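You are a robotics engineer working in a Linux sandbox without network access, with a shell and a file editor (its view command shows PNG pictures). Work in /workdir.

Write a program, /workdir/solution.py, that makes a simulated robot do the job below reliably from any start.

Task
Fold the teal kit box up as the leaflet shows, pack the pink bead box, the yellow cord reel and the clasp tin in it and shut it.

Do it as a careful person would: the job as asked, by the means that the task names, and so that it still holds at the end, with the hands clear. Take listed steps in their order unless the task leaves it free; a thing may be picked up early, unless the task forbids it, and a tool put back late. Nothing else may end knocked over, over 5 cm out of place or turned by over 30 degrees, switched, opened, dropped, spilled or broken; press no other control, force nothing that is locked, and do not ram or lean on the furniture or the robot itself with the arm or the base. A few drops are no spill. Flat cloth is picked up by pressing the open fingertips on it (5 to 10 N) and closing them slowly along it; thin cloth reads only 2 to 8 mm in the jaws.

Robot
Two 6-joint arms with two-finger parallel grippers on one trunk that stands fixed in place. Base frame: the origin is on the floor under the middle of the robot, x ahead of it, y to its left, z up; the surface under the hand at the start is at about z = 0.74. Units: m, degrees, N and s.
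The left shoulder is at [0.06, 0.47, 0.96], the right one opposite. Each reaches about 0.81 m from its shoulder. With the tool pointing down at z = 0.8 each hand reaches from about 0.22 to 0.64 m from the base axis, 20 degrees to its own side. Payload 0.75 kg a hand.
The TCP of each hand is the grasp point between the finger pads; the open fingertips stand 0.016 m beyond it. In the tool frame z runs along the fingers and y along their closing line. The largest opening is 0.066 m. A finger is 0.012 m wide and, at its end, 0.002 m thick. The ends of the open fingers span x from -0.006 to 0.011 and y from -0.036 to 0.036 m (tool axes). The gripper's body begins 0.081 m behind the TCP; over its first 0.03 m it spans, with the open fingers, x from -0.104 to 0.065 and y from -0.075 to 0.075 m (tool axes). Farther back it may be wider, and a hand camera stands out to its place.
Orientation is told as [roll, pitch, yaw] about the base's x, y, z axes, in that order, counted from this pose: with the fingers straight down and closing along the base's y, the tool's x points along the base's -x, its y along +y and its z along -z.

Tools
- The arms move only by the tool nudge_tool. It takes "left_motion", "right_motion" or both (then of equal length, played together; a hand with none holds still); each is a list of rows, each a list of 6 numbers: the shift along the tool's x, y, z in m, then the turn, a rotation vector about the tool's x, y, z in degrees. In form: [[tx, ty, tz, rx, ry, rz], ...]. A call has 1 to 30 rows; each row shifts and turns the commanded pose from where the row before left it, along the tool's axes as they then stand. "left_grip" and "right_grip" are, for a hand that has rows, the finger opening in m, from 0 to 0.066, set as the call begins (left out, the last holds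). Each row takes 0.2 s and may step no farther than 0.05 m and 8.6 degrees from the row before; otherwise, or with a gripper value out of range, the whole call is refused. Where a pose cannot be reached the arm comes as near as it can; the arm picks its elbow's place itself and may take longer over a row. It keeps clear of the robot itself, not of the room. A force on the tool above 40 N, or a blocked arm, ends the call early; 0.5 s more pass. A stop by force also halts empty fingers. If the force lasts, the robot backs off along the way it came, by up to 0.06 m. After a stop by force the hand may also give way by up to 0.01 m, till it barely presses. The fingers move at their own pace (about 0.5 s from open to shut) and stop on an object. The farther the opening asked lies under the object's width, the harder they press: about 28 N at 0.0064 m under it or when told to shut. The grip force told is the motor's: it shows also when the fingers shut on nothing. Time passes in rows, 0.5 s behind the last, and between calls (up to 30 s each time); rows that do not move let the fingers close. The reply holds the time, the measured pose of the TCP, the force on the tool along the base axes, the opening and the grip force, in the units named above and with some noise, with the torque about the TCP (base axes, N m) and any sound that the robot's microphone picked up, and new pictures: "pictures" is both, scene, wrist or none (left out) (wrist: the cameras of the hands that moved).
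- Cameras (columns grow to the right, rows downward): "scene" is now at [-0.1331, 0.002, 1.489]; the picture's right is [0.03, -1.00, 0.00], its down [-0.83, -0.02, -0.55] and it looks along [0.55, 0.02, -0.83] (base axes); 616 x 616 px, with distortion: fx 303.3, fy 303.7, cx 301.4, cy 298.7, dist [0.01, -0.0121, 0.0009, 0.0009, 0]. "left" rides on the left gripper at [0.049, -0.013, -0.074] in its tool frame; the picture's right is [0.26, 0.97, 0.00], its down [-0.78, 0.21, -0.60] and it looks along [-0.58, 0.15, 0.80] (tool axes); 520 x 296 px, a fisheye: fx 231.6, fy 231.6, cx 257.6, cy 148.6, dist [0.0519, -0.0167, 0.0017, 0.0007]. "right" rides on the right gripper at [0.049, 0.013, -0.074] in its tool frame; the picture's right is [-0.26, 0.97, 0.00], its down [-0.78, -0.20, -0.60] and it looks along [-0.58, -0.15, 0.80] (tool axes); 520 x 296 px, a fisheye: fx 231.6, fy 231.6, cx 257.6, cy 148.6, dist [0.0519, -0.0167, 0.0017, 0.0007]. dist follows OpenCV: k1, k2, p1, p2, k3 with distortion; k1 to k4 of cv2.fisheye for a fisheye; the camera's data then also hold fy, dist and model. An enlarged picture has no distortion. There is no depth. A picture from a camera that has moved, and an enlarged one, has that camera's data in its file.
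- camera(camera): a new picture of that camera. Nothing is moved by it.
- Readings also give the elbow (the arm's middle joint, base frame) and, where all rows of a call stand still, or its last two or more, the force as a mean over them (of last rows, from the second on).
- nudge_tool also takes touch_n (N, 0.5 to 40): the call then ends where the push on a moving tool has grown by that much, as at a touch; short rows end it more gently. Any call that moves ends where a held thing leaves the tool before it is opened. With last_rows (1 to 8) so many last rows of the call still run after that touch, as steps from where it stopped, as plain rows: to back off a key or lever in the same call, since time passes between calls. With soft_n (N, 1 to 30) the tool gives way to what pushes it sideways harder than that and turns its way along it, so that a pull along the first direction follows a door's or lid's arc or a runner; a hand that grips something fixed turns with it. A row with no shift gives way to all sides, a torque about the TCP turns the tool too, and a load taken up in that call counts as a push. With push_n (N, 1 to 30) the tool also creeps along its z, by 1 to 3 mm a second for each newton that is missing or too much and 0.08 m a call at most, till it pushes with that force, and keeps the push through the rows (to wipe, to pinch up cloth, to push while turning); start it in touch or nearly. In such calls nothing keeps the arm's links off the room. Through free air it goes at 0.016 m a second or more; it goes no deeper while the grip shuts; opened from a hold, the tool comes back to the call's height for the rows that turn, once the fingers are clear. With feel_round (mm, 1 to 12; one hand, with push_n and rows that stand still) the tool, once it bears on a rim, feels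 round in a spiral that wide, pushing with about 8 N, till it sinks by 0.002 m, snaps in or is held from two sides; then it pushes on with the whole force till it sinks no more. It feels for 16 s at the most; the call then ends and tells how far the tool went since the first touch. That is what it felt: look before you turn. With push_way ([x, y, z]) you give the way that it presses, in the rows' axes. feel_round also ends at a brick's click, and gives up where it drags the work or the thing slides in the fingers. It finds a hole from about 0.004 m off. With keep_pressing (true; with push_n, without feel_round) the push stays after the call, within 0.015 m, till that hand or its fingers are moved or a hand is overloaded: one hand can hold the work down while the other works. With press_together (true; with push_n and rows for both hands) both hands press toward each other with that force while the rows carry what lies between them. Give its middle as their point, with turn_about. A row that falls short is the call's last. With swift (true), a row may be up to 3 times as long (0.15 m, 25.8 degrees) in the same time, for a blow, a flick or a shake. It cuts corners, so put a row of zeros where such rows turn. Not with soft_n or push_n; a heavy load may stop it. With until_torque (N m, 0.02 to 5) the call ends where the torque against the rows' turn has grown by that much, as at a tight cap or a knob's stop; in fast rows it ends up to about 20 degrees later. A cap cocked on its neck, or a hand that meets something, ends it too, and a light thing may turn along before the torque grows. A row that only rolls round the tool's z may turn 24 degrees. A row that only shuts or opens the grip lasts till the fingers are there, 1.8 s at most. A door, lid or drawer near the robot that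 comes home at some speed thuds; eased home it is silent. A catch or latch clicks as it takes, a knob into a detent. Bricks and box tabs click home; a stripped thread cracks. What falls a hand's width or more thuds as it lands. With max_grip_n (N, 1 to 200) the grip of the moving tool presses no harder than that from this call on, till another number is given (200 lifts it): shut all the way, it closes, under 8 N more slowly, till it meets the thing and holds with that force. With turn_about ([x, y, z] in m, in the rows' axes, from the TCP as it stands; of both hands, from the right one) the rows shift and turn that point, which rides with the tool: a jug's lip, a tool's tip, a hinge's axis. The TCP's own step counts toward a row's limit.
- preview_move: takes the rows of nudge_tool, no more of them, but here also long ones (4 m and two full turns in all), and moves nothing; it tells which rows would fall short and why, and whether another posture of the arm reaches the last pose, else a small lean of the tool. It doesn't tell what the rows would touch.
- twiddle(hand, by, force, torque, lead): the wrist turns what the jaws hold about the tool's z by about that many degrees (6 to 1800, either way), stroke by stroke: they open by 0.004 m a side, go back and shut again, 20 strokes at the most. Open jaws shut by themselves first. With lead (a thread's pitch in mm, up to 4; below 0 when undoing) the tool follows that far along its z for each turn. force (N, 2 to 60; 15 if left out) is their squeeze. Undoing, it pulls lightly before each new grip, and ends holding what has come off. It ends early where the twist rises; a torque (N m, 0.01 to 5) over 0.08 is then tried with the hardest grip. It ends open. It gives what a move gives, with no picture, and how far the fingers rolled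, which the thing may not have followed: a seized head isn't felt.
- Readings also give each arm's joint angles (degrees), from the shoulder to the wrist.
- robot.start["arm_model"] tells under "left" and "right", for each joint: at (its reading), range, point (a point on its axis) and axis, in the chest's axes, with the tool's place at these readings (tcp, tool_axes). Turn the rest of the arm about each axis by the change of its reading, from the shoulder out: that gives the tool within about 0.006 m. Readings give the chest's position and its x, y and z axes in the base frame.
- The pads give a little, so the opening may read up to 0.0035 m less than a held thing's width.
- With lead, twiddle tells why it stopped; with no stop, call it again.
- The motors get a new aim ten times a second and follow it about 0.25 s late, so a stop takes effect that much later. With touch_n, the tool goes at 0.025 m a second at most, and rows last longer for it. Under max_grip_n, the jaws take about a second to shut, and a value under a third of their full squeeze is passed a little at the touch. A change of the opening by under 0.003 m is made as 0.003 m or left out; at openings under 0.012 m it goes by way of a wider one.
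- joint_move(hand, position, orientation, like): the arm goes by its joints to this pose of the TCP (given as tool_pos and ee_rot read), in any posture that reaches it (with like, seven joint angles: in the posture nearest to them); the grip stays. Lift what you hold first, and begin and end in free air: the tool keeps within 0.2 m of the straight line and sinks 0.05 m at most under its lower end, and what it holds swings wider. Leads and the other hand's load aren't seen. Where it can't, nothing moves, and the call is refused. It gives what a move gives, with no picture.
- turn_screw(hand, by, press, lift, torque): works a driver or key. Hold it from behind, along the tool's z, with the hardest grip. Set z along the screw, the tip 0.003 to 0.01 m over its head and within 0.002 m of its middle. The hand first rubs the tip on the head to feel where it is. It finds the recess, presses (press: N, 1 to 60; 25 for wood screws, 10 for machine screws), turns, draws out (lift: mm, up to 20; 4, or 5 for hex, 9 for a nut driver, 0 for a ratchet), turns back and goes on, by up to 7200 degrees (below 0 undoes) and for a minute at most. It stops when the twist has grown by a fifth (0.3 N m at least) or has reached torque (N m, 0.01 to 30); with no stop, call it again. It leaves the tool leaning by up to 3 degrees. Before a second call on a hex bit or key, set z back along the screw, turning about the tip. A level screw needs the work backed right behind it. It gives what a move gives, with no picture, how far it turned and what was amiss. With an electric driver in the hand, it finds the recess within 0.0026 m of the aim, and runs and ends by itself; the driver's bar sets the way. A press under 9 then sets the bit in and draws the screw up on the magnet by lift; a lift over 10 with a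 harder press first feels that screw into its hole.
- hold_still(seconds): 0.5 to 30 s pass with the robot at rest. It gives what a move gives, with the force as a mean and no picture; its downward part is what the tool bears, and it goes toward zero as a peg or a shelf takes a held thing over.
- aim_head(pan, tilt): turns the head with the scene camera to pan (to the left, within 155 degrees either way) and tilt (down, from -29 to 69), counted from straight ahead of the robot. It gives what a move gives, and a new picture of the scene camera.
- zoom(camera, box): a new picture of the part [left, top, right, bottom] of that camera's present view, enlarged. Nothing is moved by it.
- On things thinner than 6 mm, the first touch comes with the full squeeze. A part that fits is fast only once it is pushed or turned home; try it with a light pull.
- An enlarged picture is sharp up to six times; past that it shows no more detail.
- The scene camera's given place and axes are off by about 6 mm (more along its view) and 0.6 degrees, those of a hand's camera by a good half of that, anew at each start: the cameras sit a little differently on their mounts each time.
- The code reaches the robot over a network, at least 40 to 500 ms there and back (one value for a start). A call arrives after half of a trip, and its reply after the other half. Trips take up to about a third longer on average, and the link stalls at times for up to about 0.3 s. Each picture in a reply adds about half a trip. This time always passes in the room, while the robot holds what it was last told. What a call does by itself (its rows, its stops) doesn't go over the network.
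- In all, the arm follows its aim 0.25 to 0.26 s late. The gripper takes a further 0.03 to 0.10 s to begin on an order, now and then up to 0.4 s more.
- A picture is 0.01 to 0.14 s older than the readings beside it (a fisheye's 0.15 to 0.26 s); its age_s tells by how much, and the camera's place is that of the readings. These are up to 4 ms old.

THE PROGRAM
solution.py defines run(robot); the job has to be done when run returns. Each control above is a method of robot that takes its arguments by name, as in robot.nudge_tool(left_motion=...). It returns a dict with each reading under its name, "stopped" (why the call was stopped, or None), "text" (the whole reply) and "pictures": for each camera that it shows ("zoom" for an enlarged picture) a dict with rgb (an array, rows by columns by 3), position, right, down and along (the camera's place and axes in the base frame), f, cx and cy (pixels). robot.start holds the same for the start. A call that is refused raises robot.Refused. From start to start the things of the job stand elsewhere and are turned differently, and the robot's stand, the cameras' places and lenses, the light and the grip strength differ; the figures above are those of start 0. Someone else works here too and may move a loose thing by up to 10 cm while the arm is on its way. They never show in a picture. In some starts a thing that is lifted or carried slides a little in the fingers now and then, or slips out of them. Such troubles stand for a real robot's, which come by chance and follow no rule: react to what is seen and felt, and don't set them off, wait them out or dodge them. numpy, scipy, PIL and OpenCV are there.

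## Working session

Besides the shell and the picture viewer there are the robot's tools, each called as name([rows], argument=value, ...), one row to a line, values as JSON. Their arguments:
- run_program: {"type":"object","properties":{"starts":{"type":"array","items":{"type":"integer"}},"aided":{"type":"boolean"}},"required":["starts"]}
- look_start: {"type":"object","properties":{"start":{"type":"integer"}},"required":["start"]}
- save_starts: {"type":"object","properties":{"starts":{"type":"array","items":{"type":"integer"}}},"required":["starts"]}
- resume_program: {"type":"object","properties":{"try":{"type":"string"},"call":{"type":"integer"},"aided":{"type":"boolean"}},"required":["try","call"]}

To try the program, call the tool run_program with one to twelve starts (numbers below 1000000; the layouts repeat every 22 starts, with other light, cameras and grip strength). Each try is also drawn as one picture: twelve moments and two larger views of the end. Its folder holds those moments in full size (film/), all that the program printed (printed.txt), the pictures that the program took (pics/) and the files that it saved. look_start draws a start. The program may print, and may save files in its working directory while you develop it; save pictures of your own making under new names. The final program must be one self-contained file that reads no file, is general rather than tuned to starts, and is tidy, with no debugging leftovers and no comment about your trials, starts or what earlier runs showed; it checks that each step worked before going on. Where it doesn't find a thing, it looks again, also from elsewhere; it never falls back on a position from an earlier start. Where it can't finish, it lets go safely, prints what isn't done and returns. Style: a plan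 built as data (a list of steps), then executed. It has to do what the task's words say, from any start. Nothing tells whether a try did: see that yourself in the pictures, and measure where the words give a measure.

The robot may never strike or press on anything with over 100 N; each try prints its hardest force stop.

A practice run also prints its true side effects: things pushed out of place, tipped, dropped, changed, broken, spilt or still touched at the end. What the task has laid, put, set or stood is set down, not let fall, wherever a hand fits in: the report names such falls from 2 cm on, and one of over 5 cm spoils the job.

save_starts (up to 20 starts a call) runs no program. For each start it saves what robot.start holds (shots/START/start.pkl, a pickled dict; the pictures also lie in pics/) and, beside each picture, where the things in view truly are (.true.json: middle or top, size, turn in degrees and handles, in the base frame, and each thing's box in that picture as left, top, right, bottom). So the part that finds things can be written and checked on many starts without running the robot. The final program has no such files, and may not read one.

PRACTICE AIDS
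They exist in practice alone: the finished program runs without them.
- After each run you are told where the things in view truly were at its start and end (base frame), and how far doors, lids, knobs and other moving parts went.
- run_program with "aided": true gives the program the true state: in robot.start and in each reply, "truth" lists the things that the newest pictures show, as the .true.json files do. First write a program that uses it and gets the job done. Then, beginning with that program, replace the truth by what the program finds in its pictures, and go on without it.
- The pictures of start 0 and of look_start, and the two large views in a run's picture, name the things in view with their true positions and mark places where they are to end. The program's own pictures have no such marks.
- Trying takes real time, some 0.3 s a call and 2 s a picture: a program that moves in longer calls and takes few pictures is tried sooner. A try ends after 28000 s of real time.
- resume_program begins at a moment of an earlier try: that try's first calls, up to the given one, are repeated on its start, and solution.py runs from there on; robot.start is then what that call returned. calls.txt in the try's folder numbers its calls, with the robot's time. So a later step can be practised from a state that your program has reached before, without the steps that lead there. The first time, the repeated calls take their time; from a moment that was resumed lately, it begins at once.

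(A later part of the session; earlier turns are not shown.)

```bash
cd /workdir; cat dev3/p1_core.py dev3/p2_card.py
```

```text
import contextlib
import functools
import itertools

import cv2
import numpy as np
from scipy import ndimage
from scipy.signal import fftconvolve
from scipy.spatial.transform import Rotation

TABLE = 740.0
UP = np.array([0.0, 0.0, 1.0])
DOWN_POSE = np.diag([-1.0, 1.0, -1.0])
FLANGE = np.array([[0.0, 0.0, 1.0], [0.0, 1.0, 0.0], [-1.0, 0.0, 0.0]])
UPPER_ARM, FOREARM, HAND = np.array([60.0, 0.0, 300.0]), 300.0, 200.0
JOINT_LOW = np.array([-170.0, -100.0, 6.0, -170.0, 8.0, -170.0])
JOINT_HIGH = np.array([170.0, 68.0, 175.0, 170.0, 123.0, 170.0])
STIFFNESS = np.array([2.6, 4.3, 4.2, 0.57, 1.4, 0.3])
SAG = np.array([0.0, 3.3, 1.5, 4.0, 2.7, 0.0])
SLACK = np.array([0.0, 0.2, 0.05, 0.0, 0.0, 0.0])
FRICTION = np.array([0.17, 0.22, 0.2, 0.12, 0.2, 0.12])
FRICTION_GAIN = np.array([0.0, 0.53, 0.4, 0.0, 0.0, 0.0])
TIP_X, TIP_Z, OPEN = 4.0, 16.0, 66.0


class Trouble(Exception):
    """A step cannot go on as planned."""


def sin(deg):
    return np.sin(np.radians(deg))


def cos(deg):
    return np.cos(np.radians(deg))


def atan(y, x):
    return np.degrees(np.arctan2(y, x))


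def unit(v):
    v = np.asarray(v, float)
    return v / np.linalg.norm(v)


def rx(deg):
    c, s = cos(deg), sin(deg)
    return np.array([[1, 0, 0], [0, c, -s], [0, s, c]])


def ry(deg):
    c, s = cos(deg), sin(deg)
    return np.array([[c, 0, s], [0, 1, 0], [-s, 0, c]])


def rz(deg):
    c, s = cos(deg), sin(deg)
    return np.array([[c, -s, 0], [s, c, 0], [0, 0, 1]])


def turn_of(vector):
    return Rotation.from_rotvec(vector, degrees=True).as_matrix()


def vector_of(matrix):
    return Rotation.from_matrix(matrix).as_rotvec(degrees=True)


def tool_axes(along, closing):
    z = unit(along)
    y = unit(closing - z * (closing @ z))
    return np.column_stack([np.cross(y, z), y, z])


def tip_pose(point, axes, side=0.0):
    """The tool's pose that puts a fingertip, `side` mm along the closing line, at `point`."""
    return point - axes @ [TIP_X, side, TIP_Z], axes


def between(a, b, shift, turn):
    """Poses from a (left out) to b in steps of at most `shift` mm and `turn` degrees."""
    swing = vector_of(a[1].T @ b[1])
    n = int(max(np.linalg.norm(b[0] - a[0]) / shift, np.linalg.norm(swing) / turn)) + 1
    return [(a[0] + (b[0] - a[0]) * k / n, a[1] @ turn_of(swing * k / n)) for k in range(1, n + 1)]


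class Arm:
    """Kinematics of one arm, its calibration, and how its soft joints trail their command."""

    def __init__(self, name):
        self.name = name
        self.sign = 1.0 if name == "right" else -1.0
        self.shoulder = np.array([60.0, -470.0 * self.sign, 960.0])
        self.cal = np.zeros(18)
        self.way = np.zeros(6)
        self.bias = np.zeros(6)

    def chain(self, q):
        upper = rz(self.sign * q[0]) @ ry(q[1])
        fore = upper @ ry(q[2] - 90)
        rolled = fore @ rx(self.sign * q[3])
        hand = rolled @ ry(q[4]) @ rx(self.sign * q[5])
        elbow = self.shoulder + upper @ UPPER_ARM
        wrist = elbow + fore[:, 0] * FOREARM
        axes = [self.sign * UP, upper[:, 1], upper[:, 1], self.sign * fore[:, 0], rolled[:, 1], self.sign * hand[:, 0]]
        points = [self.shoulder, self.shoulder, elbow, wrist, wrist, wrist]
        return (wrist + hand[:, 0] * HAND, hand @ FLANGE), np.array(axes), np.array(points)

    def forward(self, q):
        return self.chain(q)[0]

    def inverse(self, pose):
        d = pose[0] - HAND * pose[1][:, 2] - self.shoulder
        span, upper = np.linalg.norm(d), np.linalg.norm(UPPER_ARM)
        if span >= upper + FOREARM:
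            raise Trouble(f"a pose is out of the {self.name} arm's reach")
        heading, slope = atan(d[1], d[0]), atan(d[2], np.hypot(d[0], d[1]))
        rise = slope + np.degrees(np.arccos((upper**2 + span**2 - FOREARM**2) / (2 * upper * span)))
        fall = np.degrees(np.arccos((FOREARM**2 + span**2 - upper**2) / (2 * FOREARM * span))) - slope
        lean = atan(UPPER_ARM[2], UPPER_ARM[0]) - rise
        m = (rz(heading) @ ry(fall)).T @ pose[1] @ FLANGE.T
        bend = np.degrees(np.arccos(np.clip(m[0, 0], -1, 1)))
        return np.array([self.sign * heading, lean, fall - lean + 90, self.sign * atan(m[1, 0], -m[2, 0]),
                         bend, self.sign * atan(m[0, 1], m[0, 2])])

    def read(self, reply):
        self.told = (1000 * np.array(reply[self.name + "_tool_pos"]),
                     Rotation.from_euler("xyz", reply[self.name + "_ee_rot"], degrees=True).as_matrix() @ DOWN_POSE)
        self.q = np.delete(reply[self.name + "_joint angles"], 2)
        self.force = np.array(reply[self.name + "_wrist_force"])
        self.opening = 1000 * reply[self.name + "_opening"]
        try:
            finer = self.inverse(self.told)
        except Trouble:
            return
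        if abs(finer - self.q).max() < 2:
            self.q = finer

    def pose(self, q=None, cal=None):
        """Where the tool truly is at these joint readings."""
        cal = self.cal if cal is None else cal
        p, axes = self.forward((self.q if q is None else q) + cal[:6])
        tilt = turn_of(cal[15:18])
        return self.shoulder + cal[12:15] + tilt @ (p - self.shoulder), tilt @ axes

    def solve(self, pose):
        """The joint readings at which the tool truly has this pose."""
        tilt = turn_of(self.cal[15:18])
        p = self.shoulder + (pose[0] - self.shoulder - self.cal[12:15]) @ tilt
        q = self.inverse((p, tilt.T @ pose[1])) - self.cal[:6]
        if (q < JOINT_LOW).any() or (q > JOINT_HIGH).any():
            raise Trouble(f"a pose lies beyond the {self.name} arm's joint limits {q.round()}")
        return q

    def tip(self, side=0.0):
        p, axes = self.pose()
        return p + axes @ [TIP_X, side, TIP_Z]

    def torques(self, q, force, offset=(0.0, 0.0, 0.0)):
        """Joint torques (N m) with which a point of the tool exerts a force."""
        (p, tool), axes, points = self.chain(q)
        return np.cross(axes, p + tool @ offset - points) @ force / 1000

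    def aim(self, q, force=None):
        """The command that brings the joints to q, the fingertips pressing with `force`."""
        step = q - self.goal
        moved = abs(step) > 0.05
        self.way = np.where(moved, np.sign(step), self.way)
        self.goal = np.where(moved, q, self.goal)
        load = SAG * self.torques(q, UP, (0.0, 0.0, -0.7 * HAND))
        if force is not None:
            load += self.torques(q, force, (TIP_X, 0, TIP_Z)) / STIFFNESS
        return q + SLACK + load + self.way * (FRICTION + FRICTION_GAIN * abs(load)) + self.bias


class Rig:
    """Both arms, moved through true poses (mm, base frame)."""

    def __init__(self, robot):
        self.robot = robot
        self.arms = {name: Arm(name) for name in ("left", "right")}
        self.clicks = 0
        self.take(robot.start)
        for arm in self.arms.values():
            self.forget(arm)

    def take(self, reply):
        self.reply = reply
        self.clicks += reply["text"].count("click")
        for arm in self.arms.values():
            arm.read(reply)
        return reply

    @staticmethod
    def forget(arm):
        arm.goal, arm.way, arm.bias = arm.q.copy(), np.zeros(6), np.zeros(6)
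        arm.command = arm.forward(arm.aim(arm.q, -arm.force[2] * UP))

    def travel(self, arm, pose):
        """A free move by the joints, after which the commanded pose is known exactly."""
        arm.goal, arm.bias = arm.q.copy(), np.zeros(6)
        q = arm.aim(arm.solve(pose))
        p, axes = arm.forward(q)
        angles = Rotation.from_matrix(axes @ DOWN_POSE).as_euler("xyz", degrees=True)
        try:
            self.take(self.robot.joint_move(hand=arm.name, position=(p / 1000).tolist(), orientation=angles.tolist(),
                                            like=np.insert(q, 2, 0.0).tolist()))
        except self.robot.Refused as refusal:
            self.forget(arm)
            raise Trouble(str(refusal)) from refusal
        arm.command = p, axes
        if self.reply["stopped"]:
            self.forget(arm)
            raise Trouble(self.reply["stopped"])

    def send(self, arm, commands, grip=None, **options):
        """Plays commanded joint angles as rows; returns why it was stopped, if it was."""
        poses = [arm.command]
        for q in commands:
            poses += between(poses[-1], arm.forward(q), 48, 8.4)
        rows = [np.r_[a[1].T @ (b[0] - a[0]) / 1000, vector_of(a[1].T @ b[1])].tolist() for a, b in zip(poses, poses[1:])]
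        if grip is not None:
            options[arm.name + "_grip"] = float(np.clip(grip, 0, OPEN)) / 1000
        for first in range(0, len(rows), 30):
            self.take(self.robot.nudge_tool(**{arm.name + "_motion": rows[first:first + 30]}, **options))
            if self.reply["stopped"]:
                self.forget(arm)
                return self.reply["stopped"]
            if "out of reach" in self.reply["text"]:
                self.forget(arm)
                return "the arm fell short of a pose"
        arm.command = poses[-1]

    def move(self, arm, poses, step=20.0, turn=7.0, force=None, rest=1, laden=False, **options):
        """Leads the tool through true poses, in rows of `step` mm and `turn` degrees."""
        path = [arm.pose(arm.goal)]
        for pose in poses:
            path += between(path[-1], pose, step, turn)
        joints = [arm.solve(pose) for pose in path[1:]]
        for _ in range(3):
            commands = [arm.aim(q, force) for q in joints]
            stop = self.send(arm, commands + commands[-1:] * rest, **options)
            if not stop:
                return
            if laden or "left the tool" not in stop:
                break
            joints = joints[int(np.argmin([np.linalg.norm(q - arm.q) for q in joints])):]
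            if force is None and arm.opening > 50:
                self.travel(arm, arm.pose(joints[0]))
        raise Trouble(stop)

    def settle(self, arm, pose, **options):
        """Goes to a pose in free air and trims away what the joints' friction leaves."""
        self.move(arm, [pose], **options)
        target = arm.solve(pose)
        for _ in range(2):
            now = arm.pose()
            if np.linalg.norm((now[0] - pose[0]) * [1, 1, 0.6]) < 1.2 and np.linalg.norm(vector_of(now[1].T @ pose[1])) < 0.6:
                break
            error = target - arm.q
            arm.bias += error * np.where(error * arm.way > 0, 0.9, 0.3)
            arm.goal = arm.q.copy()
            self.send(arm, [arm.aim(target)] * 2)
THICK = 3.0
HALF, SIDE, WALL, TOP, INNER, LID, WING, FLAP = 86.6, 53.2, 52.9, 6.8, 57.7, 163.2, 44.4, 45.0


def both_halves(half):
    return half + [(-x, y) for x, y in half[::-1]]


# name: parent, a point of its crease, the way from there to its free edge, its outline in the flat blank.
# The box's X runs across it, away from the robot, and its Y toward the front wall.
PANELS = {
    "floor": (None, (0, 0), (0, 1), both_halves([(86.6, -86.6), (86.6, 86.6)])),
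    "front wall": ("floor", (0, 86.6), (0, 1), both_halves([(87.3, 86.6), (87.3, 139.5)])),
    "wall top": ("front wall", (0, 139.5), (0, 1), both_halves([(84, 139.5), (84, 146.3)])),
    "inner wall": ("wall top", (0, 146.3), (0, 1),
                   both_halves([(84, 146.3), (81, 197.2), (63, 197.2), (61.5, 200.4), (32.5, 200.4), (31, 197.2)])),
    "back wall": ("floor", (0, -86.6), (0, -1), both_halves([(87.3, -86.6), (87.3, -139.8)])),
    "lid": ("back wall", (0, -139.8), (0, -1), both_halves([(82, -139.8), (82, -303)])),
    "flap": ("lid", (0, -303), (0, -1), both_halves([(77.5, -303), (65, -348)])),
}
ENDS = {1: "far", -1: "near"}
for way, end in ENDS.items():
    for part, (parent, crease, outward, outline) in {
        "side": ("floor", (86.6, 0), (1, 0), [(86.6, -83.2), (139.8, -83.2), (139.8, 83.2), (86.6, 83.2)]),
        "front ear": (end + " side", (113, 83.2), (0, 1),
                      [(89.5, 83.2), (89.5, 142.7), (126.5, 142.7), (137.6, 123.5), (137.6, 83.2)]),
        "back ear": (end + " side", (113, -83.2), (0, -1),
                     [(89.5, -83.2), (89.5, -142.7), (126.5, -142.7), (137.6, -123.5), (137.6, -83.2)]),
        "wing": ("lid", (82, -236), (1, 0), [(82, -145.6), (89.5, -147.2), (96.5, -151.3), (108, -163.5),
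                                             (116.5, -176.5), (126.4, -194), (126.4, -278), (82, -296.4)]),
    }.items():
        PANELS[f"{end} {part}"] = (parent, (way * crease[0], crease[1]), (way * outward[0], outward[1]),
                                    [(way * x, y) for x, y in outline])
NAMES = list(PANELS)
SLOTS = [[(way * 29.5, 78), (way * 66, 78), (way * 66, 82.6), (way * 29.5, 82.6)] for way in ENDS]


def carried(panel):
    """The numbers of a panel and of all that turn with it."""
    return [NAMES.index(panel)] + [index for name in NAMES if PANELS[name][0] == panel for index in carried(name)]


class Blank:
    """The die-cut shape: which panel lies at a point of the flat blank, and points along its cut edges."""
    CORNER, CELL = np.array([-150.0, -360.0]), 0.25

    def __init__(self):
        self.chart = np.full((2300, 1200), -1, np.int16)
        outlines = [(index, index, np.array(panel[3])) for index, panel in enumerate(PANELS.values())]
        outlines += [(0, -1, np.array(slot)) for slot in SLOTS]
        for _, label, outline in outlines:
            cv2.fillPoly(self.chart, [np.int32((outline - self.CORNER) / self.CELL)], label)
        rows = []
        for index, _, outline in outlines:
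            for a, b in zip(outline, np.roll(outline, -1, 0)):
                along, count = unit(b - a), int(np.linalg.norm(b - a) / 3.5)
                across = 0.6 * np.array([along[1], -along[0]])
                for point in a + np.outer((np.arange(count) + 0.5) / max(count, 1), b - a):
                    if sorted(self.panel_at(np.array([point + across, point - across]))) == [-1, index]:
                        rows += [[index, *point, z, *along, 0] for z in (0, THICK)]
        rows = np.array(rows)
        self.owner, self.points, self.along = rows[:, 0].astype(int), rows[:, 1:4], rows[:, 4:]

    def panel_at(self, points):
        cell = np.clip((points[:, :2] - self.CORNER) / self.CELL, 0, [1199, 2299]).astype(int)
        return self.chart[cell[:, 1], cell[:, 0]]


class Box:
    """The box as it stands: x, y and turn of its floor, then the angle of every crease."""
    blank = Blank()

    def __init__(self, state):
        self.state = np.array(state, float)
        self.middle, self.turn = np.r_[self.state[:2], TABLE], self.state[2]
        self.axes = rz(self.turn) * [np.copysign(1, cos(self.turn)), 1, 1]
        turns, shifts = [self.axes], [self.middle]
        for name in NAMES[1:]:
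            parent, crease, outward, _ = PANELS[name]
            index, pivot = NAMES.index(parent), np.array([*crease, THICK / 2])
            fold = rx(outward[1] * self[name]) if outward[1] else ry(-outward[0] * self[name])
            shifts.append(shifts[index] + turns[index] @ (pivot - fold @ pivot))
            turns.append(turns[index] @ fold)
        self.turns, self.shifts = np.array(turns), np.array(shifts)

    def __getitem__(self, name):
        return self.state[2 + NAMES.index(name)]

    def folded(self, angles):
        state = self.state.copy()
        for name, angle in angles.items():
            state[2 + NAMES.index(name)] = angle
        return Box(state)

    def placed(self, x, y, turn):
        return Box(np.r_[x, y, turn, self.state[3:]])

    def at(self, x, y, z):
        return self.middle + self.axes @ [x, y, z]

    def way(self, x, y, z=0.0):
        return self.axes @ unit([x, y, z])

    def local(self, points):
        return (points - self.middle) @ self.axes

    def carry(self, owner, points):
        """Where points of the flat blank now are."""
        return np.einsum("nij,nj->ni", self.turns[owner], points) + self.shifts[owner]

    def outlines(self):
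        return [np.insert(np.array(panel[3]), 2, THICK / 2, 1) @ turn.T + shift
                for panel, turn, shift in zip(PANELS.values(), self.turns, self.shifts)]

    def cast(self, eye, rays):
        """For each ray: how far it goes to the card, and whether it meets a teal face there."""
        reach, teal = np.full(len(rays), np.inf), np.zeros(len(rays), bool)
        for index, (turn, shift) in enumerate(zip(self.turns, self.shifts)):
            origin, way = (eye - shift) @ turn, rays @ turn
            rate = np.where(abs(way[:, 2]) < 1e-3, 1e-3, way[:, 2])
            depths = np.sort([-origin[2] / rate, (THICK - origin[2]) / rate], 0)
            entry, leave = (self.blank.panel_at(origin + way * depth[:, None]) for depth in depths)
            depth = np.where(entry == index, depths[0], depths.mean(0))
            hit = ((entry == index) | (leave == index)) & (depth > 0) & (depth < reach)
            reach[hit], teal[hit] = depth[hit], entry[hit] >= 0
        return reach, teal

    def borders(self, view, pose, panels=None):
        """The points of cut edges where a view should show teal end, and the way out of the teal in its pixels."""
        blank = self.blank
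        chosen = np.arange(len(blank.owner)) if panels is None else np.flatnonzero(np.isin(blank.owner, panels))
        points = self.carry(blank.owner[chosen], blank.points[chosen])
        shown = view.holds(view.pixels(points, pose))
        chosen, points = chosen[shown], points[shown]
        rays = points - pose[0]
        depth = np.linalg.norm(rays, axis=1)
        across = np.cross(rays, self.carry(blank.owner[chosen], blank.points[chosen] + blank.along[chosen]) - points)
        steep = np.linalg.norm(across, axis=1) / depth
        across *= (1.1 / view.focal[0] / np.maximum(steep, 1e-3))[:, None]
        reach, teal = (a.reshape(2, -1) for a in self.cast(pose[0], np.r_[rays + across, rays - across] / np.r_[depth, depth][:, None]))
        good = (teal[0] != teal[1]) & (reach.min(0) > depth - 8) & (steep > 0.3)
        out = view.pixels(points + across * np.where(teal[0], -1, 1)[:, None], pose) - view.pixels(points, pose)
        along = view.pixels(self.carry(blank.owner[chosen], blank.points[chosen] + blank.along[chosen]), pose)
        normal = (along - view.pixels(points, pose)) @ [[0, 1], [-1, 0]]
        normal *= (np.sign((normal * out).sum(1)) / np.maximum(np.linalg.norm(normal, axis=1), 1e-6))[:, None]
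        return chosen[good], normal[good]

    def pixels(self, view, pose, chosen):
        return view.pixels(self.carry(self.blank.owner[chosen], self.blank.points[chosen]), pose)
```

```bash
cd /workdir; cat dev3/p3_sight.py dev3/p4_eyes.py
```

```text
CELL = 2.0
GROUND = np.stack(np.meshgrid(np.arange(100, 900, CELL), np.arange(-760, 760, CELL), [0.0], indexing="ij"), -1)[:, :, 0]
ITEMS = {"pink bead box": (70.0, 48.0, 20.0), "yellow cord reel": (50.0, 50.0, 19.0), "clasp tin": (46.0, 46.0, 18.0)}


class View:
    """A picture and the pose of its camera."""

    def __init__(self, picture):
        self.rgb = cv2.GaussianBlur(np.asarray(picture["rgb"], np.float32), (0, 0), 0.6)
        axes = np.column_stack([picture[key] for key in ("right", "down", "along")])
        self.pose = 1000 * np.array(picture["position"]), Rotation.from_matrix(axes).as_matrix()
        self.focal = np.array([picture["f"], picture.get("fy", picture["f"])])
        self.centre = np.array([picture["cx"], picture["cy"]])
        self.fisheye = picture["dist"] if picture.get("model") == "fisheye" else None
        self.teal = np.maximum(self.rgb[..., 1] - 1.15 * self.rgb[..., 0], -5)

    def pixels(self, points, pose=None):
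        eye, axes = pose or self.pose
        seen = (points - eye) @ axes
        if self.fisheye is None:
            return self.centre + self.focal * seen[..., :2] / np.maximum(seen[..., 2:], 1)
        off = np.maximum(np.hypot(seen[..., 0], seen[..., 1]), 1e-6)
        angle = np.minimum(np.arctan2(off, seen[..., 2]), 1.5)
        angle = angle * np.polyval(np.r_[self.fisheye[::-1], 1], angle**2)
        return self.centre + self.focal * seen[..., :2] * (angle / off)[..., None]

    def holds(self, pixels):
        return ((pixels > 3) & (pixels < np.array(self.teal.shape[::-1]) - 4)).all(-1)

    @staticmethod
    def sample(image, pixels):
        return cv2.remap(image, np.float32(pixels), None, cv2.INTER_LINEAR, borderMode=cv2.BORDER_REPLICATE)

    def drops(self, pixels, normals, reach):
        """How steeply the teal fades at steps of half a pixel along each normal."""
        steps = np.arange(-reach - 1, reach + 1.1, 0.5)
        profile = self.sample(self.teal, pixels[:, None] + steps[:, None] * normals[:, None])
        return steps[2:-2], (profile[:, :-4] - profile[:, 4:]) / (np.maximum(profile[:, :-4], 0) + 12)

    def edges(self, pixels, normals, reach):
        """The nearest place along each normal where teal ends, and whether there is one."""
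        steps, drop = self.drops(pixels, normals, reach)
        rows = np.arange(len(pixels))
        best = np.argmax(np.minimum(drop, 0.45) * (1 - 0.4 * abs(steps) / reach), 1)
        near = np.clip(best[:, None] + np.arange(-5, 6), 0, len(steps) - 1)
        profile = self.sample(self.teal, pixels[:, None] + steps[near][..., None] * normals[:, None])
        fall = np.maximum(-np.diff(profile), 0) ** 3 + 1e-9
        offset = (fall * (steps[near][:, 1:] - 0.25)).sum(1) / fall.sum(1)
        return pixels + offset[:, None] * normals, (drop[rows, best] > 0.28) & (profile.max(1) > 14)

    def from_above(self, height):
        """The picture laid on the ground grid, as masks of what it shows there."""
        pixels = self.pixels(GROUND + (TABLE + height) * UP)
        red, green, blue = np.moveaxis(self.sample(self.rgb, pixels) * self.holds(pixels)[..., None], -1, 0) + 1
        tint, warmth, teal = np.sqrt(red * blue) / green, red / blue, (red < 0.64 * np.minimum(green, blue * 1.1)) & (green > 20)
        greenish = (abs(tint - 0.86) < 0.07) & (abs(warmth - 1.03) < 0.2) & (green > 70)
        if greenish.sum() < 200:
            return dict.fromkeys(("teal", "table", "yellow", "other", "pink"), np.zeros_like(teal))
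        tint, warmth = tint / np.median(tint[greenish]), warmth / np.median(warmth[greenish])
        lit = green > 0.42 * np.median(green[greenish])
        yellow = lit & (warmth > 1.5) & (tint < 1)
        return {"teal": teal, "table": lit & (abs(tint - 1) < 0.06) & (abs(warmth - 1) < 0.3), "yellow": yellow,
                "other": lit & (tint > 1.075) | yellow, "pink": lit & (tint > 1.25)}


def align(views, setting, start, spread, reaches, panels=None):
    """Tunes the numbers from which `setting` makes a box and the views' poses, till its cut edges lie on theirs.

    Returns the numbers, their uncertainty, and the share of each view's expected edges that fit."""
    numbers, blank = np.array(start, float), Box.blank
    for reach in reaches:
        box, poses = setting(numbers)
        matches, expected = [], []
        for view, pose in zip(views, poses):
            chosen, normals = box.borders(view, pose, panels)
            expected.append(max(len(chosen), 1))
            found, good = view.edges(box.pixels(view, pose, chosen), normals, reach) if len(chosen) else (normals, [])
            matches.append((chosen[good], normals[good], found[good]))

        def misses(values):
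            moved, places = setting(values)
            points = moved.carry(blank.owner, blank.points)
            return np.concatenate([((view.pixels(points[chosen], place) - found) * normals).sum(1)
                                   for view, place, (chosen, normals, found) in zip(views, places, matches)])

        miss = misses(numbers)
        slopes = np.column_stack([(misses(numbers + step) - miss) / 0.02 for step in 0.02 * np.eye(len(numbers))])
        change = np.zeros(len(numbers))
        for scale in np.geomspace(reach, max(0.2 * reach, 0.7), 5):
            weights = 0.2 / (1 + ((miss + slopes @ change) / scale) ** 2) ** 2
            firmness = slopes.T @ (slopes * weights[:, None]) + np.diag(1 / spread**2)
            change = -np.linalg.solve(firmness, slopes.T @ (weights * miss) + (numbers - start) / spread**2)
        numbers += change
    fits = np.split(abs(miss + slopes @ change) < 1.3, np.cumsum([len(match[0]) for match in matches])[:-1])
    return numbers, np.sqrt(np.diag(np.linalg.inv(firmness))), np.array([fit.sum() for fit in fits]) / expected


def agreement(box, views, panels):
    """How well these panels' edges lie on edges in the views."""
    total = 0.0
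    for view in views:
        chosen, normals = box.borders(view, view.pose, panels)
        if len(chosen):
            total += (np.clip(view.drops(box.pixels(view, view.pose, chosen), normals, 2)[1].max(1), 0, 0.5) - 0.12).sum()
    return total


def shadow(box, eye):
    """The cells of the ground grid that the box covers, seen from `eye`."""
    mask = np.zeros(GROUND.shape[:2], np.uint8)
    for outline in box.outlines():
        spots = eye + (outline - eye) * (TABLE - eye[2]) / (outline[:, 2:] - eye[2])
        cv2.fillPoly(mask, [np.int32(np.round((spots - GROUND[0, 0])[:, 1::-1] / CELL))], 1)
    return mask


def largest(mask):
    _, labels, stats, _ = cv2.connectedComponentsWithStats(np.uint8(mask))
    return labels == 1 + np.argmax(np.r_[stats[1:, cv2.CC_STAT_AREA], 0])


def misfit(box, view):
    """How much teal a view shows beyond the box's outline, as a share of that outline."""
    mask = shadow(box, view.pose[0])
    return (largest(view.from_above(0)["teal"] | mask) > cv2.dilate(mask, np.ones((7, 7)))).sum() / mask.sum()


def locate(box, view, turns):
    """The box, folded as it is, where its outline best covers the teal in the view."""
    ground = view.from_above(0)
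    votes = np.float32(ground["teal"]) - ground["table"] - ground["other"]
    best = 0.0, None
    for turn in turns:
        mask = shadow(box.placed(500, 0, turn), view.pose[0])
        score = fftconvolve(votes, mask[::-1, ::-1], "same")
        peak = np.unravel_index(np.argmax(score), score.shape)
        if score[peak] / mask.sum() > best[0]:
            best = score[peak] / mask.sum(), box.placed(*(GROUND[peak][:2] - CELL), turn)
    if best[0] < 0.35:
        raise Trouble("the box is not in view")
    return best[1]


def footprint(name, turn, margin):
    """The cells that a thing covers, with a margin round it, about its middle."""
    length, width, _ = ITEMS[name]
    x, y, _ = np.moveaxis((GROUND[:61, :61] - GROUND[30, 30]) @ rz(turn), -1, 0)
    return (np.hypot(x, y) if length == width else np.maximum(abs(x) - (length - width) / 2, abs(y))) < width / 2 + margin


def share(mask, shape):
    """For every cell: how much of the shape, laid about that cell, the mask fills."""
    return cv2.filter2D(np.float32(mask), -1, np.float32(shape) / shape.sum(), borderType=cv2.BORDER_CONSTANT)


def find_items(view):
    """The middle and the turn of each thing to pack whose top the view shows, with free ground round it."""
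    tops, ground, found, eye = view.from_above(19.5), view.from_above(0), {}, view.pose[0]
    steep = np.linalg.norm((GROUND - eye)[..., :2], axis=2) < 1.5 * (eye[2] - TABLE)
    free = tops["table"] | tops["teal"] | ground["table"] | ground["teal"]
    solid = cv2.morphologyEx(np.uint8(tops["other"]), cv2.MORPH_CLOSE, np.ones((4, 4))) > 0
    yellow, pink = (share(tops[colour], footprint("clasp tin", 0, 0)) for colour in ("yellow", "pink"))
    for name, coloured, best in (("yellow cord reel", yellow > 0.35, 1.4),
                                 ("pink bead box", (pink > 0.08) & (yellow < 0.1), 1.45),
                                 ("clasp tin", (pink < 0.04) & (yellow < 0.1), 1.72)):
        taken = False
        for turn in range(0, 180, 4 if ITEMS[name][0] > ITEMS[name][1] else 180):
            rim = footprint(name, turn, 7) & ~footprint(name, turn, 1)
            score = (share(solid, footprint(name, turn, -1)) + share(free, rim)) * (coloured & steep)
            if score.max() > best:
                best, peak = score.max(), np.unravel_index(np.argmax(score), score.shape)
                found[name] = GROUND[peak] + TABLE * UP, float(turn)
                taken = share(score == best, footprint(name, turn, 5)) > 1e-4
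        solid, free = solid > taken, free | taken
    return found


def table_bounds(view):
    """The table's near edge straight ahead, the leaflet's foot beyond it, and the foot's two ends."""
    ground = view.from_above(0)
    free = largest(cv2.morphologyEx(np.uint8(ground["table"] | ground["teal"]), cv2.MORPH_CLOSE, np.ones((3, 3))))
    x, y = GROUND[:, 0, 0], GROUND[0, :, 1]
    near = np.percentile(x[free[:, abs(y) < 220].argmax(0)], 75)
    leaflet = largest(ground["other"] & ((x > near + 200) & (x < near + 440))[:, None] & (abs(y) < 420))
    if not leaflet.any():
        return near, x[-1], (0, 0)
    foot = np.percentile(x[leaflet.argmax(0)][leaflet.any(0)], 20)
    return near, foot, y[leaflet[x < foot + 30].any(0)][[0, -1]]
def corrected(pose, change):
    return pose[0] + pose[1] @ change[:3], pose[1] @ turn_of(change[3:])


class Eyes:
    """The cameras and their calibration."""

    def __init__(self, rig):
        self.rig, self.robot = rig, rig.robot
        self.wide = View(self.robot.aim_head(pan=0, tilt=54)["pictures"]["scene"])
        self.head = np.zeros(6)
        self.lenses = {arm: View(self.robot.start["pictures"][arm.name]) for arm in rig.arms.values()}
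        self.mounts = {arm: ((lens.pose[0] - arm.told[0]) @ arm.told[1], arm.told[1].T @ lens.pose[1])
                       for arm, lens in self.lenses.items()}

    def hand_camera(self, arm, q=None, cal=None):
        cal = arm.cal if cal is None else cal
        place, axes = arm.pose(q, cal)
        return corrected((place + axes @ self.mounts[arm][0], axes @ self.mounts[arm][1]), cal[6:12])

    def scene(self, points, margin=8):
        """An enlarged picture from the head that takes in these points."""
        pixels, size = self.wide.pixels(np.array(points)), len(self.wide.teal)
        half = min(np.ptp(pixels, axis=0).max() / 2 + margin, size / 2)
        middle = np.clip((pixels.min(0) + pixels.max(0)) / 2, half, size - half)
        frame = [int(v) for v in np.r_[middle - half, middle + half]]
        view = View(self.robot.zoom(camera="scene", box=frame)["pictures"]["zoom"])
        view.pose = corrected(view.pose, self.head)
        return view

    def table(self):
        return self.scene([[x, y, TABLE] for x in (260, 760) for y in (-600, 600)], 0)

    def wrist(self, arm):
        view = View(self.robot.camera(camera=arm.name)["pictures"][arm.name])
        view.pose = self.hand_camera(arm)
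        return view

    def calibrate(self, box, scene, shots):
        """Finds the errors of the arms and cameras from pictures (arm, joints, view) of the flat blank."""
        arms = list(self.rig.arms.values())

        def setting(numbers):
            cals = dict(zip(arms, numbers[9:].reshape(2, -1)))
            poses = [self.hand_camera(arm, q, cals[arm]) for arm, q, _ in shots]
            return box.placed(*numbers[:3]), [corrected(scene.pose, numbers[3:9])] + poses

        per_arm = np.repeat([1.0, 2.5, 2.5, 0.3, 4.0, 0.4], 3)
        spread = np.r_[20, 20, 2, 6, 6, 10, 0.6, 0.6, 0.6, per_arm, per_arm]
        start = np.r_[box.state[:3], np.zeros(42)]
        numbers, _, fits = align([scene] + [shot[2] for shot in shots], setting, start, spread, (40, 25, 14, 7, 4, 2.5))
        self.head = numbers[3:9]
        for arm, cal in zip(arms, numbers[9:].reshape(2, -1)):
            arm.cal = cal
        return box.placed(*numbers[:3]), fits

    def find_box(self, box, view, turns):
        """Searches a view of the whole table for the box, then measures its place in a closer one."""
        rough = locate(box, view, turns)
        view = self.scene(np.vstack(rough.outlines()))
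        numbers = align([view], lambda place: (rough.placed(*place), [view.pose]), rough.state[:3],
                        np.array([20, 20, 5.0]), (20, 10, 5, 3))[0]
        return rough.placed(*numbers), view

    def track(self, box, moved, arm=None):
        """Measures the box anew. `moved` gives, for the panels that were worked on, the range their angle may be in."""
        views = [self.scene(np.vstack(box.outlines()), 12)] + ([self.wrist(arm)] if arm else [])
        poses = [view.pose for view in views]
        worked = [index for panel in moved for index in carried(panel)]
        still = [index for index in range(len(NAMES)) if index not in worked]
        place = align(views, lambda place: (box.placed(*place), poses), box.state[:3], np.array([15, 15, 3.0]),
                      (24, 12, 5), still)[0]
        box = box.placed(*place)
        if moved:
            trials = itertools.product(*(np.arange(low, high + 1, 3.0) for low, high in moved.values()))
            box = max((box.folded(dict(zip(moved, angles))) for angles in trials),
                      key=lambda trial: agreement(trial, views, worked))
        count = len(box.state)

        def setting(numbers):
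            return Box(numbers[:count]), poses[:1] + [corrected(pose, numbers[count:]) for pose in poses[1:]]

        spread = np.r_[5, 5, 2, [4.0 if name in moved else 1.0 for name in NAMES[1:]], 0.6, 0.6, 0.6, 0.15, 0.15, 0.15]
        numbers, _, fits = align(views, setting, np.r_[box.state, np.zeros(6)], spread, (5, 3, 2))
        if fits.max() < 0.2:
            raise Trouble("the box is not where it was")
        return Box(numbers[:count])
```

```bash
cd /workdir; cat dev3/p5_job.py dev3/p8_plan.py dev3/dbg.py
```

```text
LEAFLET_LEAN = 18.0
ASIDE = 90.0, 52.0  # the floor's distance toward the front wall's arm, before and after the front ears are in
HAND_POINTS = np.array([[4, -33, 16], [4, 33, 16], [-40, -78, -74], [-40, 78, -74], [25, -78, -74], [25, 78, -74],
                        [65, 0, -72], [-105, -25, -99], [-105, 25, -99], [-105, 0, -144], [0, 0, -230]], float)


def strain(arm, poses):
    """How awkward a run of poses is for an arm; infinite where it cannot be done."""
    try:
        joints = np.array([arm.solve(pose) for pose in poses])
    except Trouble:
        return np.inf
    roll = joints[:, 5]
    return abs(roll).max() + 5 * max(0, 25 - joints[:, 4].min()) + 300 * (abs(np.diff(roll)) > 150).any()


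def raised(arm, pose, height):
    """A pose with its fingertips lifted to a height, drawn toward the shoulder as far as the reach demands."""
    lift = max(0, TABLE + height - min((pose[0] + pose[1] @ [TIP_X, side, TIP_Z])[2] for side in (-33, 33)))
    for back in (0, 15, 30, 60, 100):
        above = pose[0] + lift * UP + back * unit((arm.shoulder - pose[0]) * [1, 1, 0]), pose[1]
        if strain(arm, [above]) < np.inf:
            return above
    raise Trouble(f"the {arm.name} arm cannot reach over its work")


class Job:
    """What is known of the work, and the moves that all steps share."""

    def __init__(self, robot):
        self.rig = Rig(robot)
        self.eyes = Eyes(self.rig)
        self.arms = list(self.rig.arms.values())
        self.box = Box(np.zeros(len(NAMES) + 2))
        self.near, self.foot, self.ends = None, np.inf, (0, 0)
        self.front_arm, self.back_arm = self.arms
        self.items, self.laden = {}, None

    def headroom(self):
        return max(125, np.vstack(self.box.outlines())[:, 2].max() - TABLE + 30)

    def room(self, pose):
        """How far a hand in this pose keeps from the leaflet."""
        x, y, z = (pose[0] + HAND_POINTS @ pose[1].T).T
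        ahead = self.foot + (z - TABLE) * sin(LEAFLET_LEAN) / cos(LEAFLET_LEAN) - x
        return np.max([ahead, self.ends[0] - y, y - self.ends[1]], 0).min()

    def rise(self, arm):
        now = arm.pose(arm.goal)
        above = raised(arm, now, self.headroom())
        if above[0][2] > now[0][2] + 8:
            self.rig.move(arm, [above], step=25, rest=0)

    def hover(self, arm, pose):
        self.rise(arm)
        self.rig.travel(arm, raised(arm, pose, self.headroom()))

    def approach(self, arm, pose, grip):
        self.hover(arm, pose)
        self.rig.settle(arm, pose, grip=grip, max_grip_n=200)

    def park(self, *arms):
        for arm in arms:
            aside = np.array([330, -470 * arm.sign, 1000])
            if np.linalg.norm(arm.pose()[0] - aside) > 30:
                self.rise(arm)
                self.rig.travel(arm, (aside, DOWN_POSE))

    def let_go(self):
        """Sets down what is carried, opens both hands and takes them out of the work."""
        if self.laden:
            arm, self.laden = self.laden, None
            place, axes = arm.pose(arm.goal)
            with contextlib.suppress(Trouble):
                self.rig.move(arm, [(place + (TABLE + 4 - arm.tip()[2]) * UP, axes)], step=8, touch_n=12)
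        for arm in self.arms:
            with contextlib.suppress(Trouble):
                self.rig.forget(arm)
                self.rig.move(arm, [arm.pose()], rest=3, grip=arm.opening + 18, max_grip_n=200)
        for arm in sorted(self.arms, key=lambda arm: -arm.tip()[2]):
            with contextlib.suppress(Trouble):
                self.park(arm)

    def lookouts(self):
        """Views of the table: from the head with the arms aside, then from each hand at several places."""
        self.park(*self.arms)
        yield self.eyes.table()
        for arm in self.arms:
            for x, y, heading in ((330, 400, 0), (480, 400, 0), (400, 220, 40), (340, 60, 60)):
                lookout = np.array([x, -y * arm.sign, 960]), rz(heading * arm.sign) @ DOWN_POSE
                if self.room(lookout) > 40:
                    self.rig.travel(arm, lookout)
                    yield self.eyes.wrist(arm)
            self.park(arm)

    def find_box(self, turns):
        for view in self.lookouts():
            with contextlib.suppress(Trouble):
                self.box, closer = self.eyes.find_box(self.box, view, turns)
                return closer
        raise Trouble("the box is nowhere to be seen")

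    def notice(self, view, *names):
        """Notes where a view shows these things; returns those that it does not show."""
        found = find_items(view)
        self.items.update({name: found[name] for name in names if name in found})
        return [name for name in names if name not in found]

    def find_items(self, *names):
        for view in self.lookouts():
            names = self.notice(view, *names)
            if not names:
                return
        raise Trouble(f"the {names[0]} is nowhere to be seen")

    def look(self, moved=None, arm=None):
        self.box = self.eyes.track(self.box, moved or {}, arm)

    def home(self, end=0, aside=None):
        """The place and turn in which the box is best worked on: at its far (1) or near (-1) end, or between."""
        low, high = max(372, self.near + 92) + 6, self.foot - 166
        x = np.clip(390, low, high) if low < high else (high + low - end * (low - high)) / 2
        aside = aside or ASIDE[int(min(self.box[f"{side} front ear"] for side in ENDS.values()) > 70)]
        side = -self.front_arm.sign
        return np.array([x, aside * side, self.box.turn + (270 - 90 * side - self.box.turn) % 360 - 180])

    def press(self, arm, pose, force, grip=OPEN):
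        self.approach(arm, (pose[0] + 10 * UP, pose[1]), grip)
        self.rig.move(arm, [pose], step=4, rest=0)
        self.rig.move(arm, [pose], force=-force * UP)

    def hold(self, arm, y, lean):
        """Holds the box down with two open fingertips on its middle line, the hand leaning away from the floor."""
        outward = self.box.way(0, np.sign(y))
        axes = max((tool_axes(-outward * sin(lean) - UP * cos(lean), self.box.way(way, 0)) for way in (1, -1)),
                   key=lambda axes: axes[:, 0] @ outward)
        self.press(arm, tip_pose(self.box.at(0, y, THICK), axes), 18)

    def lay(self, end=0, slack=1.0):
        """Slides the box under two fingertips till it lies at home; tells whether it had to."""
        for attempt in range(5):
            goal = self.box.placed(*self.home(end))
            if (abs(goal.state[:3] - self.box.state[:3]) < slack * np.array([8, 10, 3]) * (1 + attempt / 2)).all():
                return attempt > 0
            options = []
            for arm, lean, way in itertools.product(self.arms, (10, 20, 30, 40), (1, -1)):
                out = unit((self.box.middle - arm.shoulder) * [1, 1, 0])
                axes = tool_axes(out * sin(lean) - UP * cos(lean), way * np.cross(UP, out))
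                ends = [tip_pose(self.box.at(0, 0, THICK), axes),
                        tip_pose(goal.at(0, 0, THICK), rz(goal.turn - self.box.turn) @ axes)]
                overhead = [(place + 60 * UP, axes) for place, axes in ends]
                options.append((strain(arm, ends + overhead) + 8 * lean, arm, ends))
            _, arm, (start, finish) = min(options, key=lambda option: option[0])
            self.park(*(other for other in self.arms if other is not arm))
            self.press(arm, start, 14)
            pull = 4 * unit(finish[0] - start[0]) - 14 * UP
            self.rig.move(arm, [finish], step=6, turn=2, force=pull, rest=2)
            self.park(arm)
            self.box = self.box.placed(*(goal.state[:3]))
            self.look()
        raise Trouble("the box does not slide into place")


def survey(job):
    job.park(*job.arms)
    job.near, job.foot, job.ends = table_bounds(job.eyes.table())
    scene = job.find_box(range(0, 360, 8))
    job.front_arm, job.back_arm = sorted(job.arms, key=lambda arm: arm.sign * job.box.way(0, 1)[1])
    return scene


def viewpoints(job, arm, count):
    """Joint angles, as unlike each other as can be, at which a hand's camera sees much of the blank."""
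    edge = job.box.carry(Box.blank.owner, Box.blank.points)[::12]
    joints = []
    for x, y, lean, spin in itertools.product((330, 390, 450), range(-60, 260, 60),
                                              ((0, 0), (32, 0), (-32, 0), (0, 32), (0, -32)), range(0, 360, 45)):
        pose = tip_pose(np.array([x, -y * arm.sign, TABLE + 95]), rx(lean[0]) @ ry(lean[1]) @ rz(spin) @ DOWN_POSE)
        if strain(arm, [pose]) > 150 or job.room(pose) < 70 or (pose[0] + HAND_POINTS @ pose[1].T)[:, 0].min() < 220:
            continue
        q, lens = arm.solve(pose), job.eyes.lenses[arm]
        camera = job.eyes.hand_camera(arm, q)
        seen = lens.holds(lens.pixels(edge, camera)) & (np.linalg.norm(edge - camera[0], axis=1) < 330)
        if q[1] < 58 and q[2] > 30 and q[4] > 22 and abs(q[3]) < 100 and seen.mean() > 0.4:
            joints.append(q)
    if not joints:
        raise Trouble(f"the {arm.name} hand cannot see the blank")
    chosen = joints[:1]
    for _ in range(count - 1):
        gaps = np.linalg.norm((np.array(joints)[:, None] - chosen) * [2, 2, 1.5, 1, 1.2, 0.6], axis=2).min(1)
        chosen.append(joints[np.argmax(gaps)])
    return sorted(chosen, key=lambda q: q[5])


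def calibrate(job):
    """Finds the blank, then measures the arms and cameras against it."""
    scene, shots = survey(job), []
    for arm in job.arms:
        for q in viewpoints(job, arm, 14):
            job.rig.travel(arm, arm.pose(q))
            shots.append((arm, arm.q, job.eyes.wrist(arm)))
        job.park(arm)
    before, _ = job.eyes.find_box(job.box, job.eyes.table(), job.box.turn + np.arange(-40, 41, 8))
    if (abs(before.state[:3] - job.box.state[:3]) > [3, 3, 1]).any():
        raise Trouble("the blank moved while it was being measured")
    job.box, fits = job.eyes.calibrate(job.box, scene, shots)
    if np.percentile(fits, 25) < 0.3:
        raise Trouble("the pictures of the blank do not agree")
    job.near, job.foot, job.ends = table_bounds(job.eyes.table())
# What each step achieves, the function that does and checks it, and that function's arguments.
PLAN = [
    ("find and measure the blank", calibrate, ()),
    ("clear the work area", clear, ()),
    ("loosen the inner wall", crease, ("inner wall", "front_arm", (0, 139.5), INNER, 13, 160, 30)),
    ("fold the far side up", crease, ("far side", "front_arm", (HALF, 50), SIDE, 58)),
    ("fold the near side up", crease, ("near side", "front_arm", (-HALF, 50), SIDE, 76)),
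    ("set the far side upright", set_far_side, ()),
    ("fold the front ears in", fold_ears, ("front", "front_arm", "back_arm", -110, 25)),
    ("fold the back ears in", fold_ears, ("back", "back_arm", "front_arm", 120, 15)),
    ("check that the work area is clear", clear, ()),
    ("fold the front wall up and lock the inner wall", roll_front, ()),
    ("fold the far wing up", crease, ("far wing", "back_arm", (82, -236), WING, 84)),
    ("fold the near wing up", crease, ("near wing", "back_arm", (-82, -236), WING, 84)),
    ("fold the flap up", crease, ("flap", "back_arm", (0, -303), FLAP, 65, 135)),
    ("fold the back wall up", raise_back, ()),
    *((f"pack the {name}", pack, (name,)) for name in ITEMS),
    ("shut the lid", shut, ()),
]
ATTEMPTS = 4


def carry_out(job, title, step, arguments):
    """Does one step, starting afresh from a new look at the box when it goes wrong; tells whether it worked."""
    for attempt in range(ATTEMPTS):
        try:
            if attempt and step is not calibrate:
                job.find_box(job.box.turn + np.arange(-48, 49, 8))
            step(job, *arguments)
            print("done:", title)
            return True
        except Trouble as trouble:
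            print(f"trouble ({title}): {trouble}")
            job.let_go()
    return False


def run(robot):
    job = Job(robot)
    for index, step in enumerate(PLAN):
        if not carry_out(job, *step):
            print("not done:", "; ".join(title for title, _, _ in PLAN[index:]))
            return
"""dev wrapper: logs truth against estimates, saves the job's state before every step so that a resumed try goes on from there"""
import sys,pickle,glob,time,io,traceback,importlib; sys.path.insert(0,'/workdir/dev3')
import whole as W
from whole import *
np.set_printoptions(precision=1,suppress=True,linewidth=200)
def log(*a):
    with open('log.txt','a') as f: print(*a,file=f)
W.print=lambda *a:log('##',*a)
SKIP=('t:','left_','right_','chest','head','left joints','right joints','stops so far','hardest')
S={'truth':None,'job':None}
PIV={'':(0,0),' right side':(-86.6,0),' left side':(86.6,0),' front wall':(0,86.6),' back wall':(0,-86.6)}
def short(n): return ''.join(w[0] for w in n.split()) if ' ' in n else n
def truth_box(T):
    T={t['name'][12:]:t for t in T if t['name'].startswith('teal kit box')}; k=[n for n in PIV if n in T]
    if len(k)<2: return None,{}
    X=np.array([PIV[n] for n in k]); Y=np.array([T[n].get('pivot',T[n]['centre'])[:2] for n in k])*1000
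    x=X-X.mean(0); y=Y-Y.mean(0); yaw=atan((x[:,0]*y[:,1]-x[:,1]*y[:,0]).sum(),(x*y).sum()); c=Y.mean(0)-rz(yaw)[:2,:2]@X.mean(0)
    far,near=('left','right') if cos(yaw)>0 else ('right','left')
    return np.r_[c,yaw],{n.strip().replace(far,'far').replace(near,'near').replace('lid wing','wing').replace('lid flap','flap'):t['now'] for n,t in T.items() if 'now' in t}
class Spy:
    def __init__(s,robot): s.r=robot; s.start=robot.start; s.Refused=robot.Refused; s.t=robot.start['t']; s.last=robot.start
    def __getattr__(s,name):
        f=getattr(s.r,name)
        def g(**k):
            r=f(**k)
            if 't' in r: s.t=r['t']; s.last=r
            if r.get('truth'):
                if name=='zoom' or not S['truth']: S['truth']=r['truth']
                else: S['truth']=list({t['name']:t for t in S['truth']+r['truth']}.values())
            if name in('nudge_tool','joint_move'):
                for l in r['text'].split('\n'):
                    if l.strip() not in('','taken') and not l.startswith(SKIP) and 'so far' not in l and not l.startswith('picture'): log('    > #%d'%s.r._n,l[:130])
            return r
        return g
def report(tag,box,moved=()):
    rb=S['robot']; o=f"{tag} #{rb.r._n} {box.state[:3]}"; place,A=truth_box(S['truth'] or [])
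    if place is not None: d=box.state[:3]-place; d[2]=(d[2]+180)%360-180; o+=f" err {d}"
    for n in NAMES[1:]:
        if n in moved or abs(box[n]-A.get(n,box[n]))>4: o+=f" {short(n)}={box[n]:.0f}"+(f"({A[n]:.0f})" if n in A else '')
    log(o)
def hook(owner,name,after):
    f=getattr(owner,name)
    def g(*a,**k):
        r=f(*a,**k); after(r,*a,**k); return r
    setattr(owner,name,g)
_align=W.align
def align2(*a,**k):
    r=_align(*a,**k); S['fits']=r[2]; return r
W.align=align2
_track=W.Eyes.track
def track(e,box,moved,arm=None):
    S['views']=[]; t=time.time()
    try: r=_track(e,box,moved,arm)
    except Trouble: log('   track failed',S['fits']); raise
    finally:
        if S.get('keep'): pickle.dump((box.state,moved,[(np.uint8(v.raw),v.pose,v.focal,v.centre,v.fisheye) for v in S['views']],truth_box(S['truth'] or [])),open('tr_%04d.pkl'%S['robot'].r._n,'wb'))
    report('   look '+'/'.join('%.0f'%(100*f) for f in S['fits']),r,moved); return r
W.Eyes.track=track
hook(W.View,'__init__',lambda r,v,p:(setattr(v,'raw',p['rgb']),S.setdefault('views',[]).append(v)))
hook(W.Eyes,'find_box',lambda r,*a:report('   find',r[0]))
hook(W.Eyes,'calibrate',lambda r,*a:(report('   cal',r[0]),log('   fits',np.sort(r[1])[[0,7,14,-1]]*100,'bounds',S['job'].near,S['job'].foot,S['job'].ends)))
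def items(r,job,view,*names):
    T={t['name']:t for t in S['truth'] or []}
    log('   items #%d'%S['robot'].r._n,*[f"{n.split()[-1]} "+('?' if n in r else f"{job.items[n][0][:2]}")+(f" err {job.items[n][0][:2]-1000*np.array(T[n]['centre'][:2])} z{1000*T[n]['centre'][2]-740:.0f}"+(f" {(job.items[n][1]-T[n]['yaw']+90)%180-90:.0f}deg" if 'bead' in n else '') if n in T and n in job.items else '') for n in names])
hook(W.Job,'notice',items)
hook(W,'best_way',lambda r,*a:log('   way',r[0].name,np.r_[r[1:3]],r[3][:2],round(r[4])))
class P(pickle.Pickler):
    def persistent_id(s,o): return 'robot' if isinstance(o,Spy) else None
class U(pickle.Unpickler):
    def persistent_load(s,k): return S['robot']
def save(job,index):
    b=io.BytesIO(); reply=job.rig.reply; job.rig.reply=None; P(b).dump(job); job.rig.reply=reply; rb=S['robot']
    pickle.dump((rb.t,rb.last['left_tool_pos']+rb.last['right_tool_pos'],index,b.getvalue()),open('job_%04d.pkl'%rb.r._n,'wb'))
def restore(robot):
    p=robot.start['left_tool_pos']+robot.start['right_tool_pos']; best=None
    for f in sorted(glob.glob('/workdir/runs/*/job_*.pkl'))[::-1][:600]:
        t,q,i,b=pickle.load(open(f,'rb'))
        if abs(t-robot.start['t'])<1.1 and np.allclose(p,q,atol=3e-3): log('resumed',f); job=U(io.BytesIO(b)).load(); job.rig.take(robot.start); return job,i
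    raise SystemExit('no state')
def main(robot,until=99,keep=True,first=None,before=None):
    rb=S['robot']=Spy(robot); S['keep']=keep; t0=time.time()
    try:
        job,i0=restore(robot) if robot.start['t']>0 else (W.Job(rb),0); S['job']=job
        if before: before(job)
        for i,step in list(enumerate(W.PLAN))[i0 if first is None else first:until]:
            job.rig.take(rb.hold_still(seconds=.5)); save(job,i); log(f'=== {i} {step[0]} #{robot._n} t={rb.t:.0f} real={time.time()-t0:.0f}')
            if not W.carry_out(job,*step): log('GAVE UP'); break
        else: job.rig.take(rb.hold_still(seconds=.5)); save(job,i+1); log(f'=== end #{robot._n} t={rb.t:.0f} real={time.time()-t0:.0f}')
    except Exception as e: log('CRASH',[(f.name,f.lineno) for f in traceback.extract_tb(e.__traceback__)][1:],repr(e)[:200])
def verbose(keys,split=0):
    """log fingers, force and true angles after every Plane.go"""
    f=W.Plane.go
    def go(s,*pts,**k):
        parts=[pts] if not split or len(set(pts))==1 else [pts[i:i+split] for i in range(0,len(pts),split)]
        for p in parts:
            try: f(s,*p,**{**k,'pictures':'wrist'})
            finally:
                a=s.arm; w=a.opening; u=s.outward; g=lambda p:np.array([(p-s.origin)@u,p[2]-TABLE]); R=a.pose()[1]; A=truth_box(S['robot'].last.get('truth',[])+[t for t in S['truth'] if 'now' not in t or t['name'][12:] in PIV])[1]
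                A={t['name'][13:]:t['now'] for t in S['robot'].last.get('truth',[]) if 'now' in t}
                log(f"  #{S['robot'].r._n} aim {np.array(p[-1][:2])} f1={g(a.tip(s.flip*w/2))} f2={g(a.tip(-s.flip*w/2))} a={atan(R[:,2]@u,-R[2,2]):.0f} w={w:.0f} F={np.round([a.force@u,a.force[2]])}",' '.join(f'{short(n)}={A[n]:.0f}' for n in keys if n in A))
    W.Plane.go=go
def trace(keys,*inside):
    """log tip (box frame), force and true angles after every move made within these functions"""
    f=W.Rig.move
    def move(s,arm,*a,**k):
        if sys._getframe(1).f_code.co_name not in inside: return f(s,arm,*a,**k)
        try: f(s,arm,*a,**{**k,'pictures':'wrist'})
        finally:
            B=S['job'].box; A={t['name'][13:]:t['now'] for t in S['robot'].last.get('truth',[]) if 'now' in t}
            log(f"  #{S['robot'].r._n} tip {B.local(arm.tip())} w={arm.opening:.0f} F={np.round(arm.force@B.axes)}",' '.join(f'{short(n)}={A[n]:.0f}' for n in keys if n in A))
    W.Rig.move=move
hook(W,'misfit',lambda r,*a:log('   misfit %.3f'%r))
```

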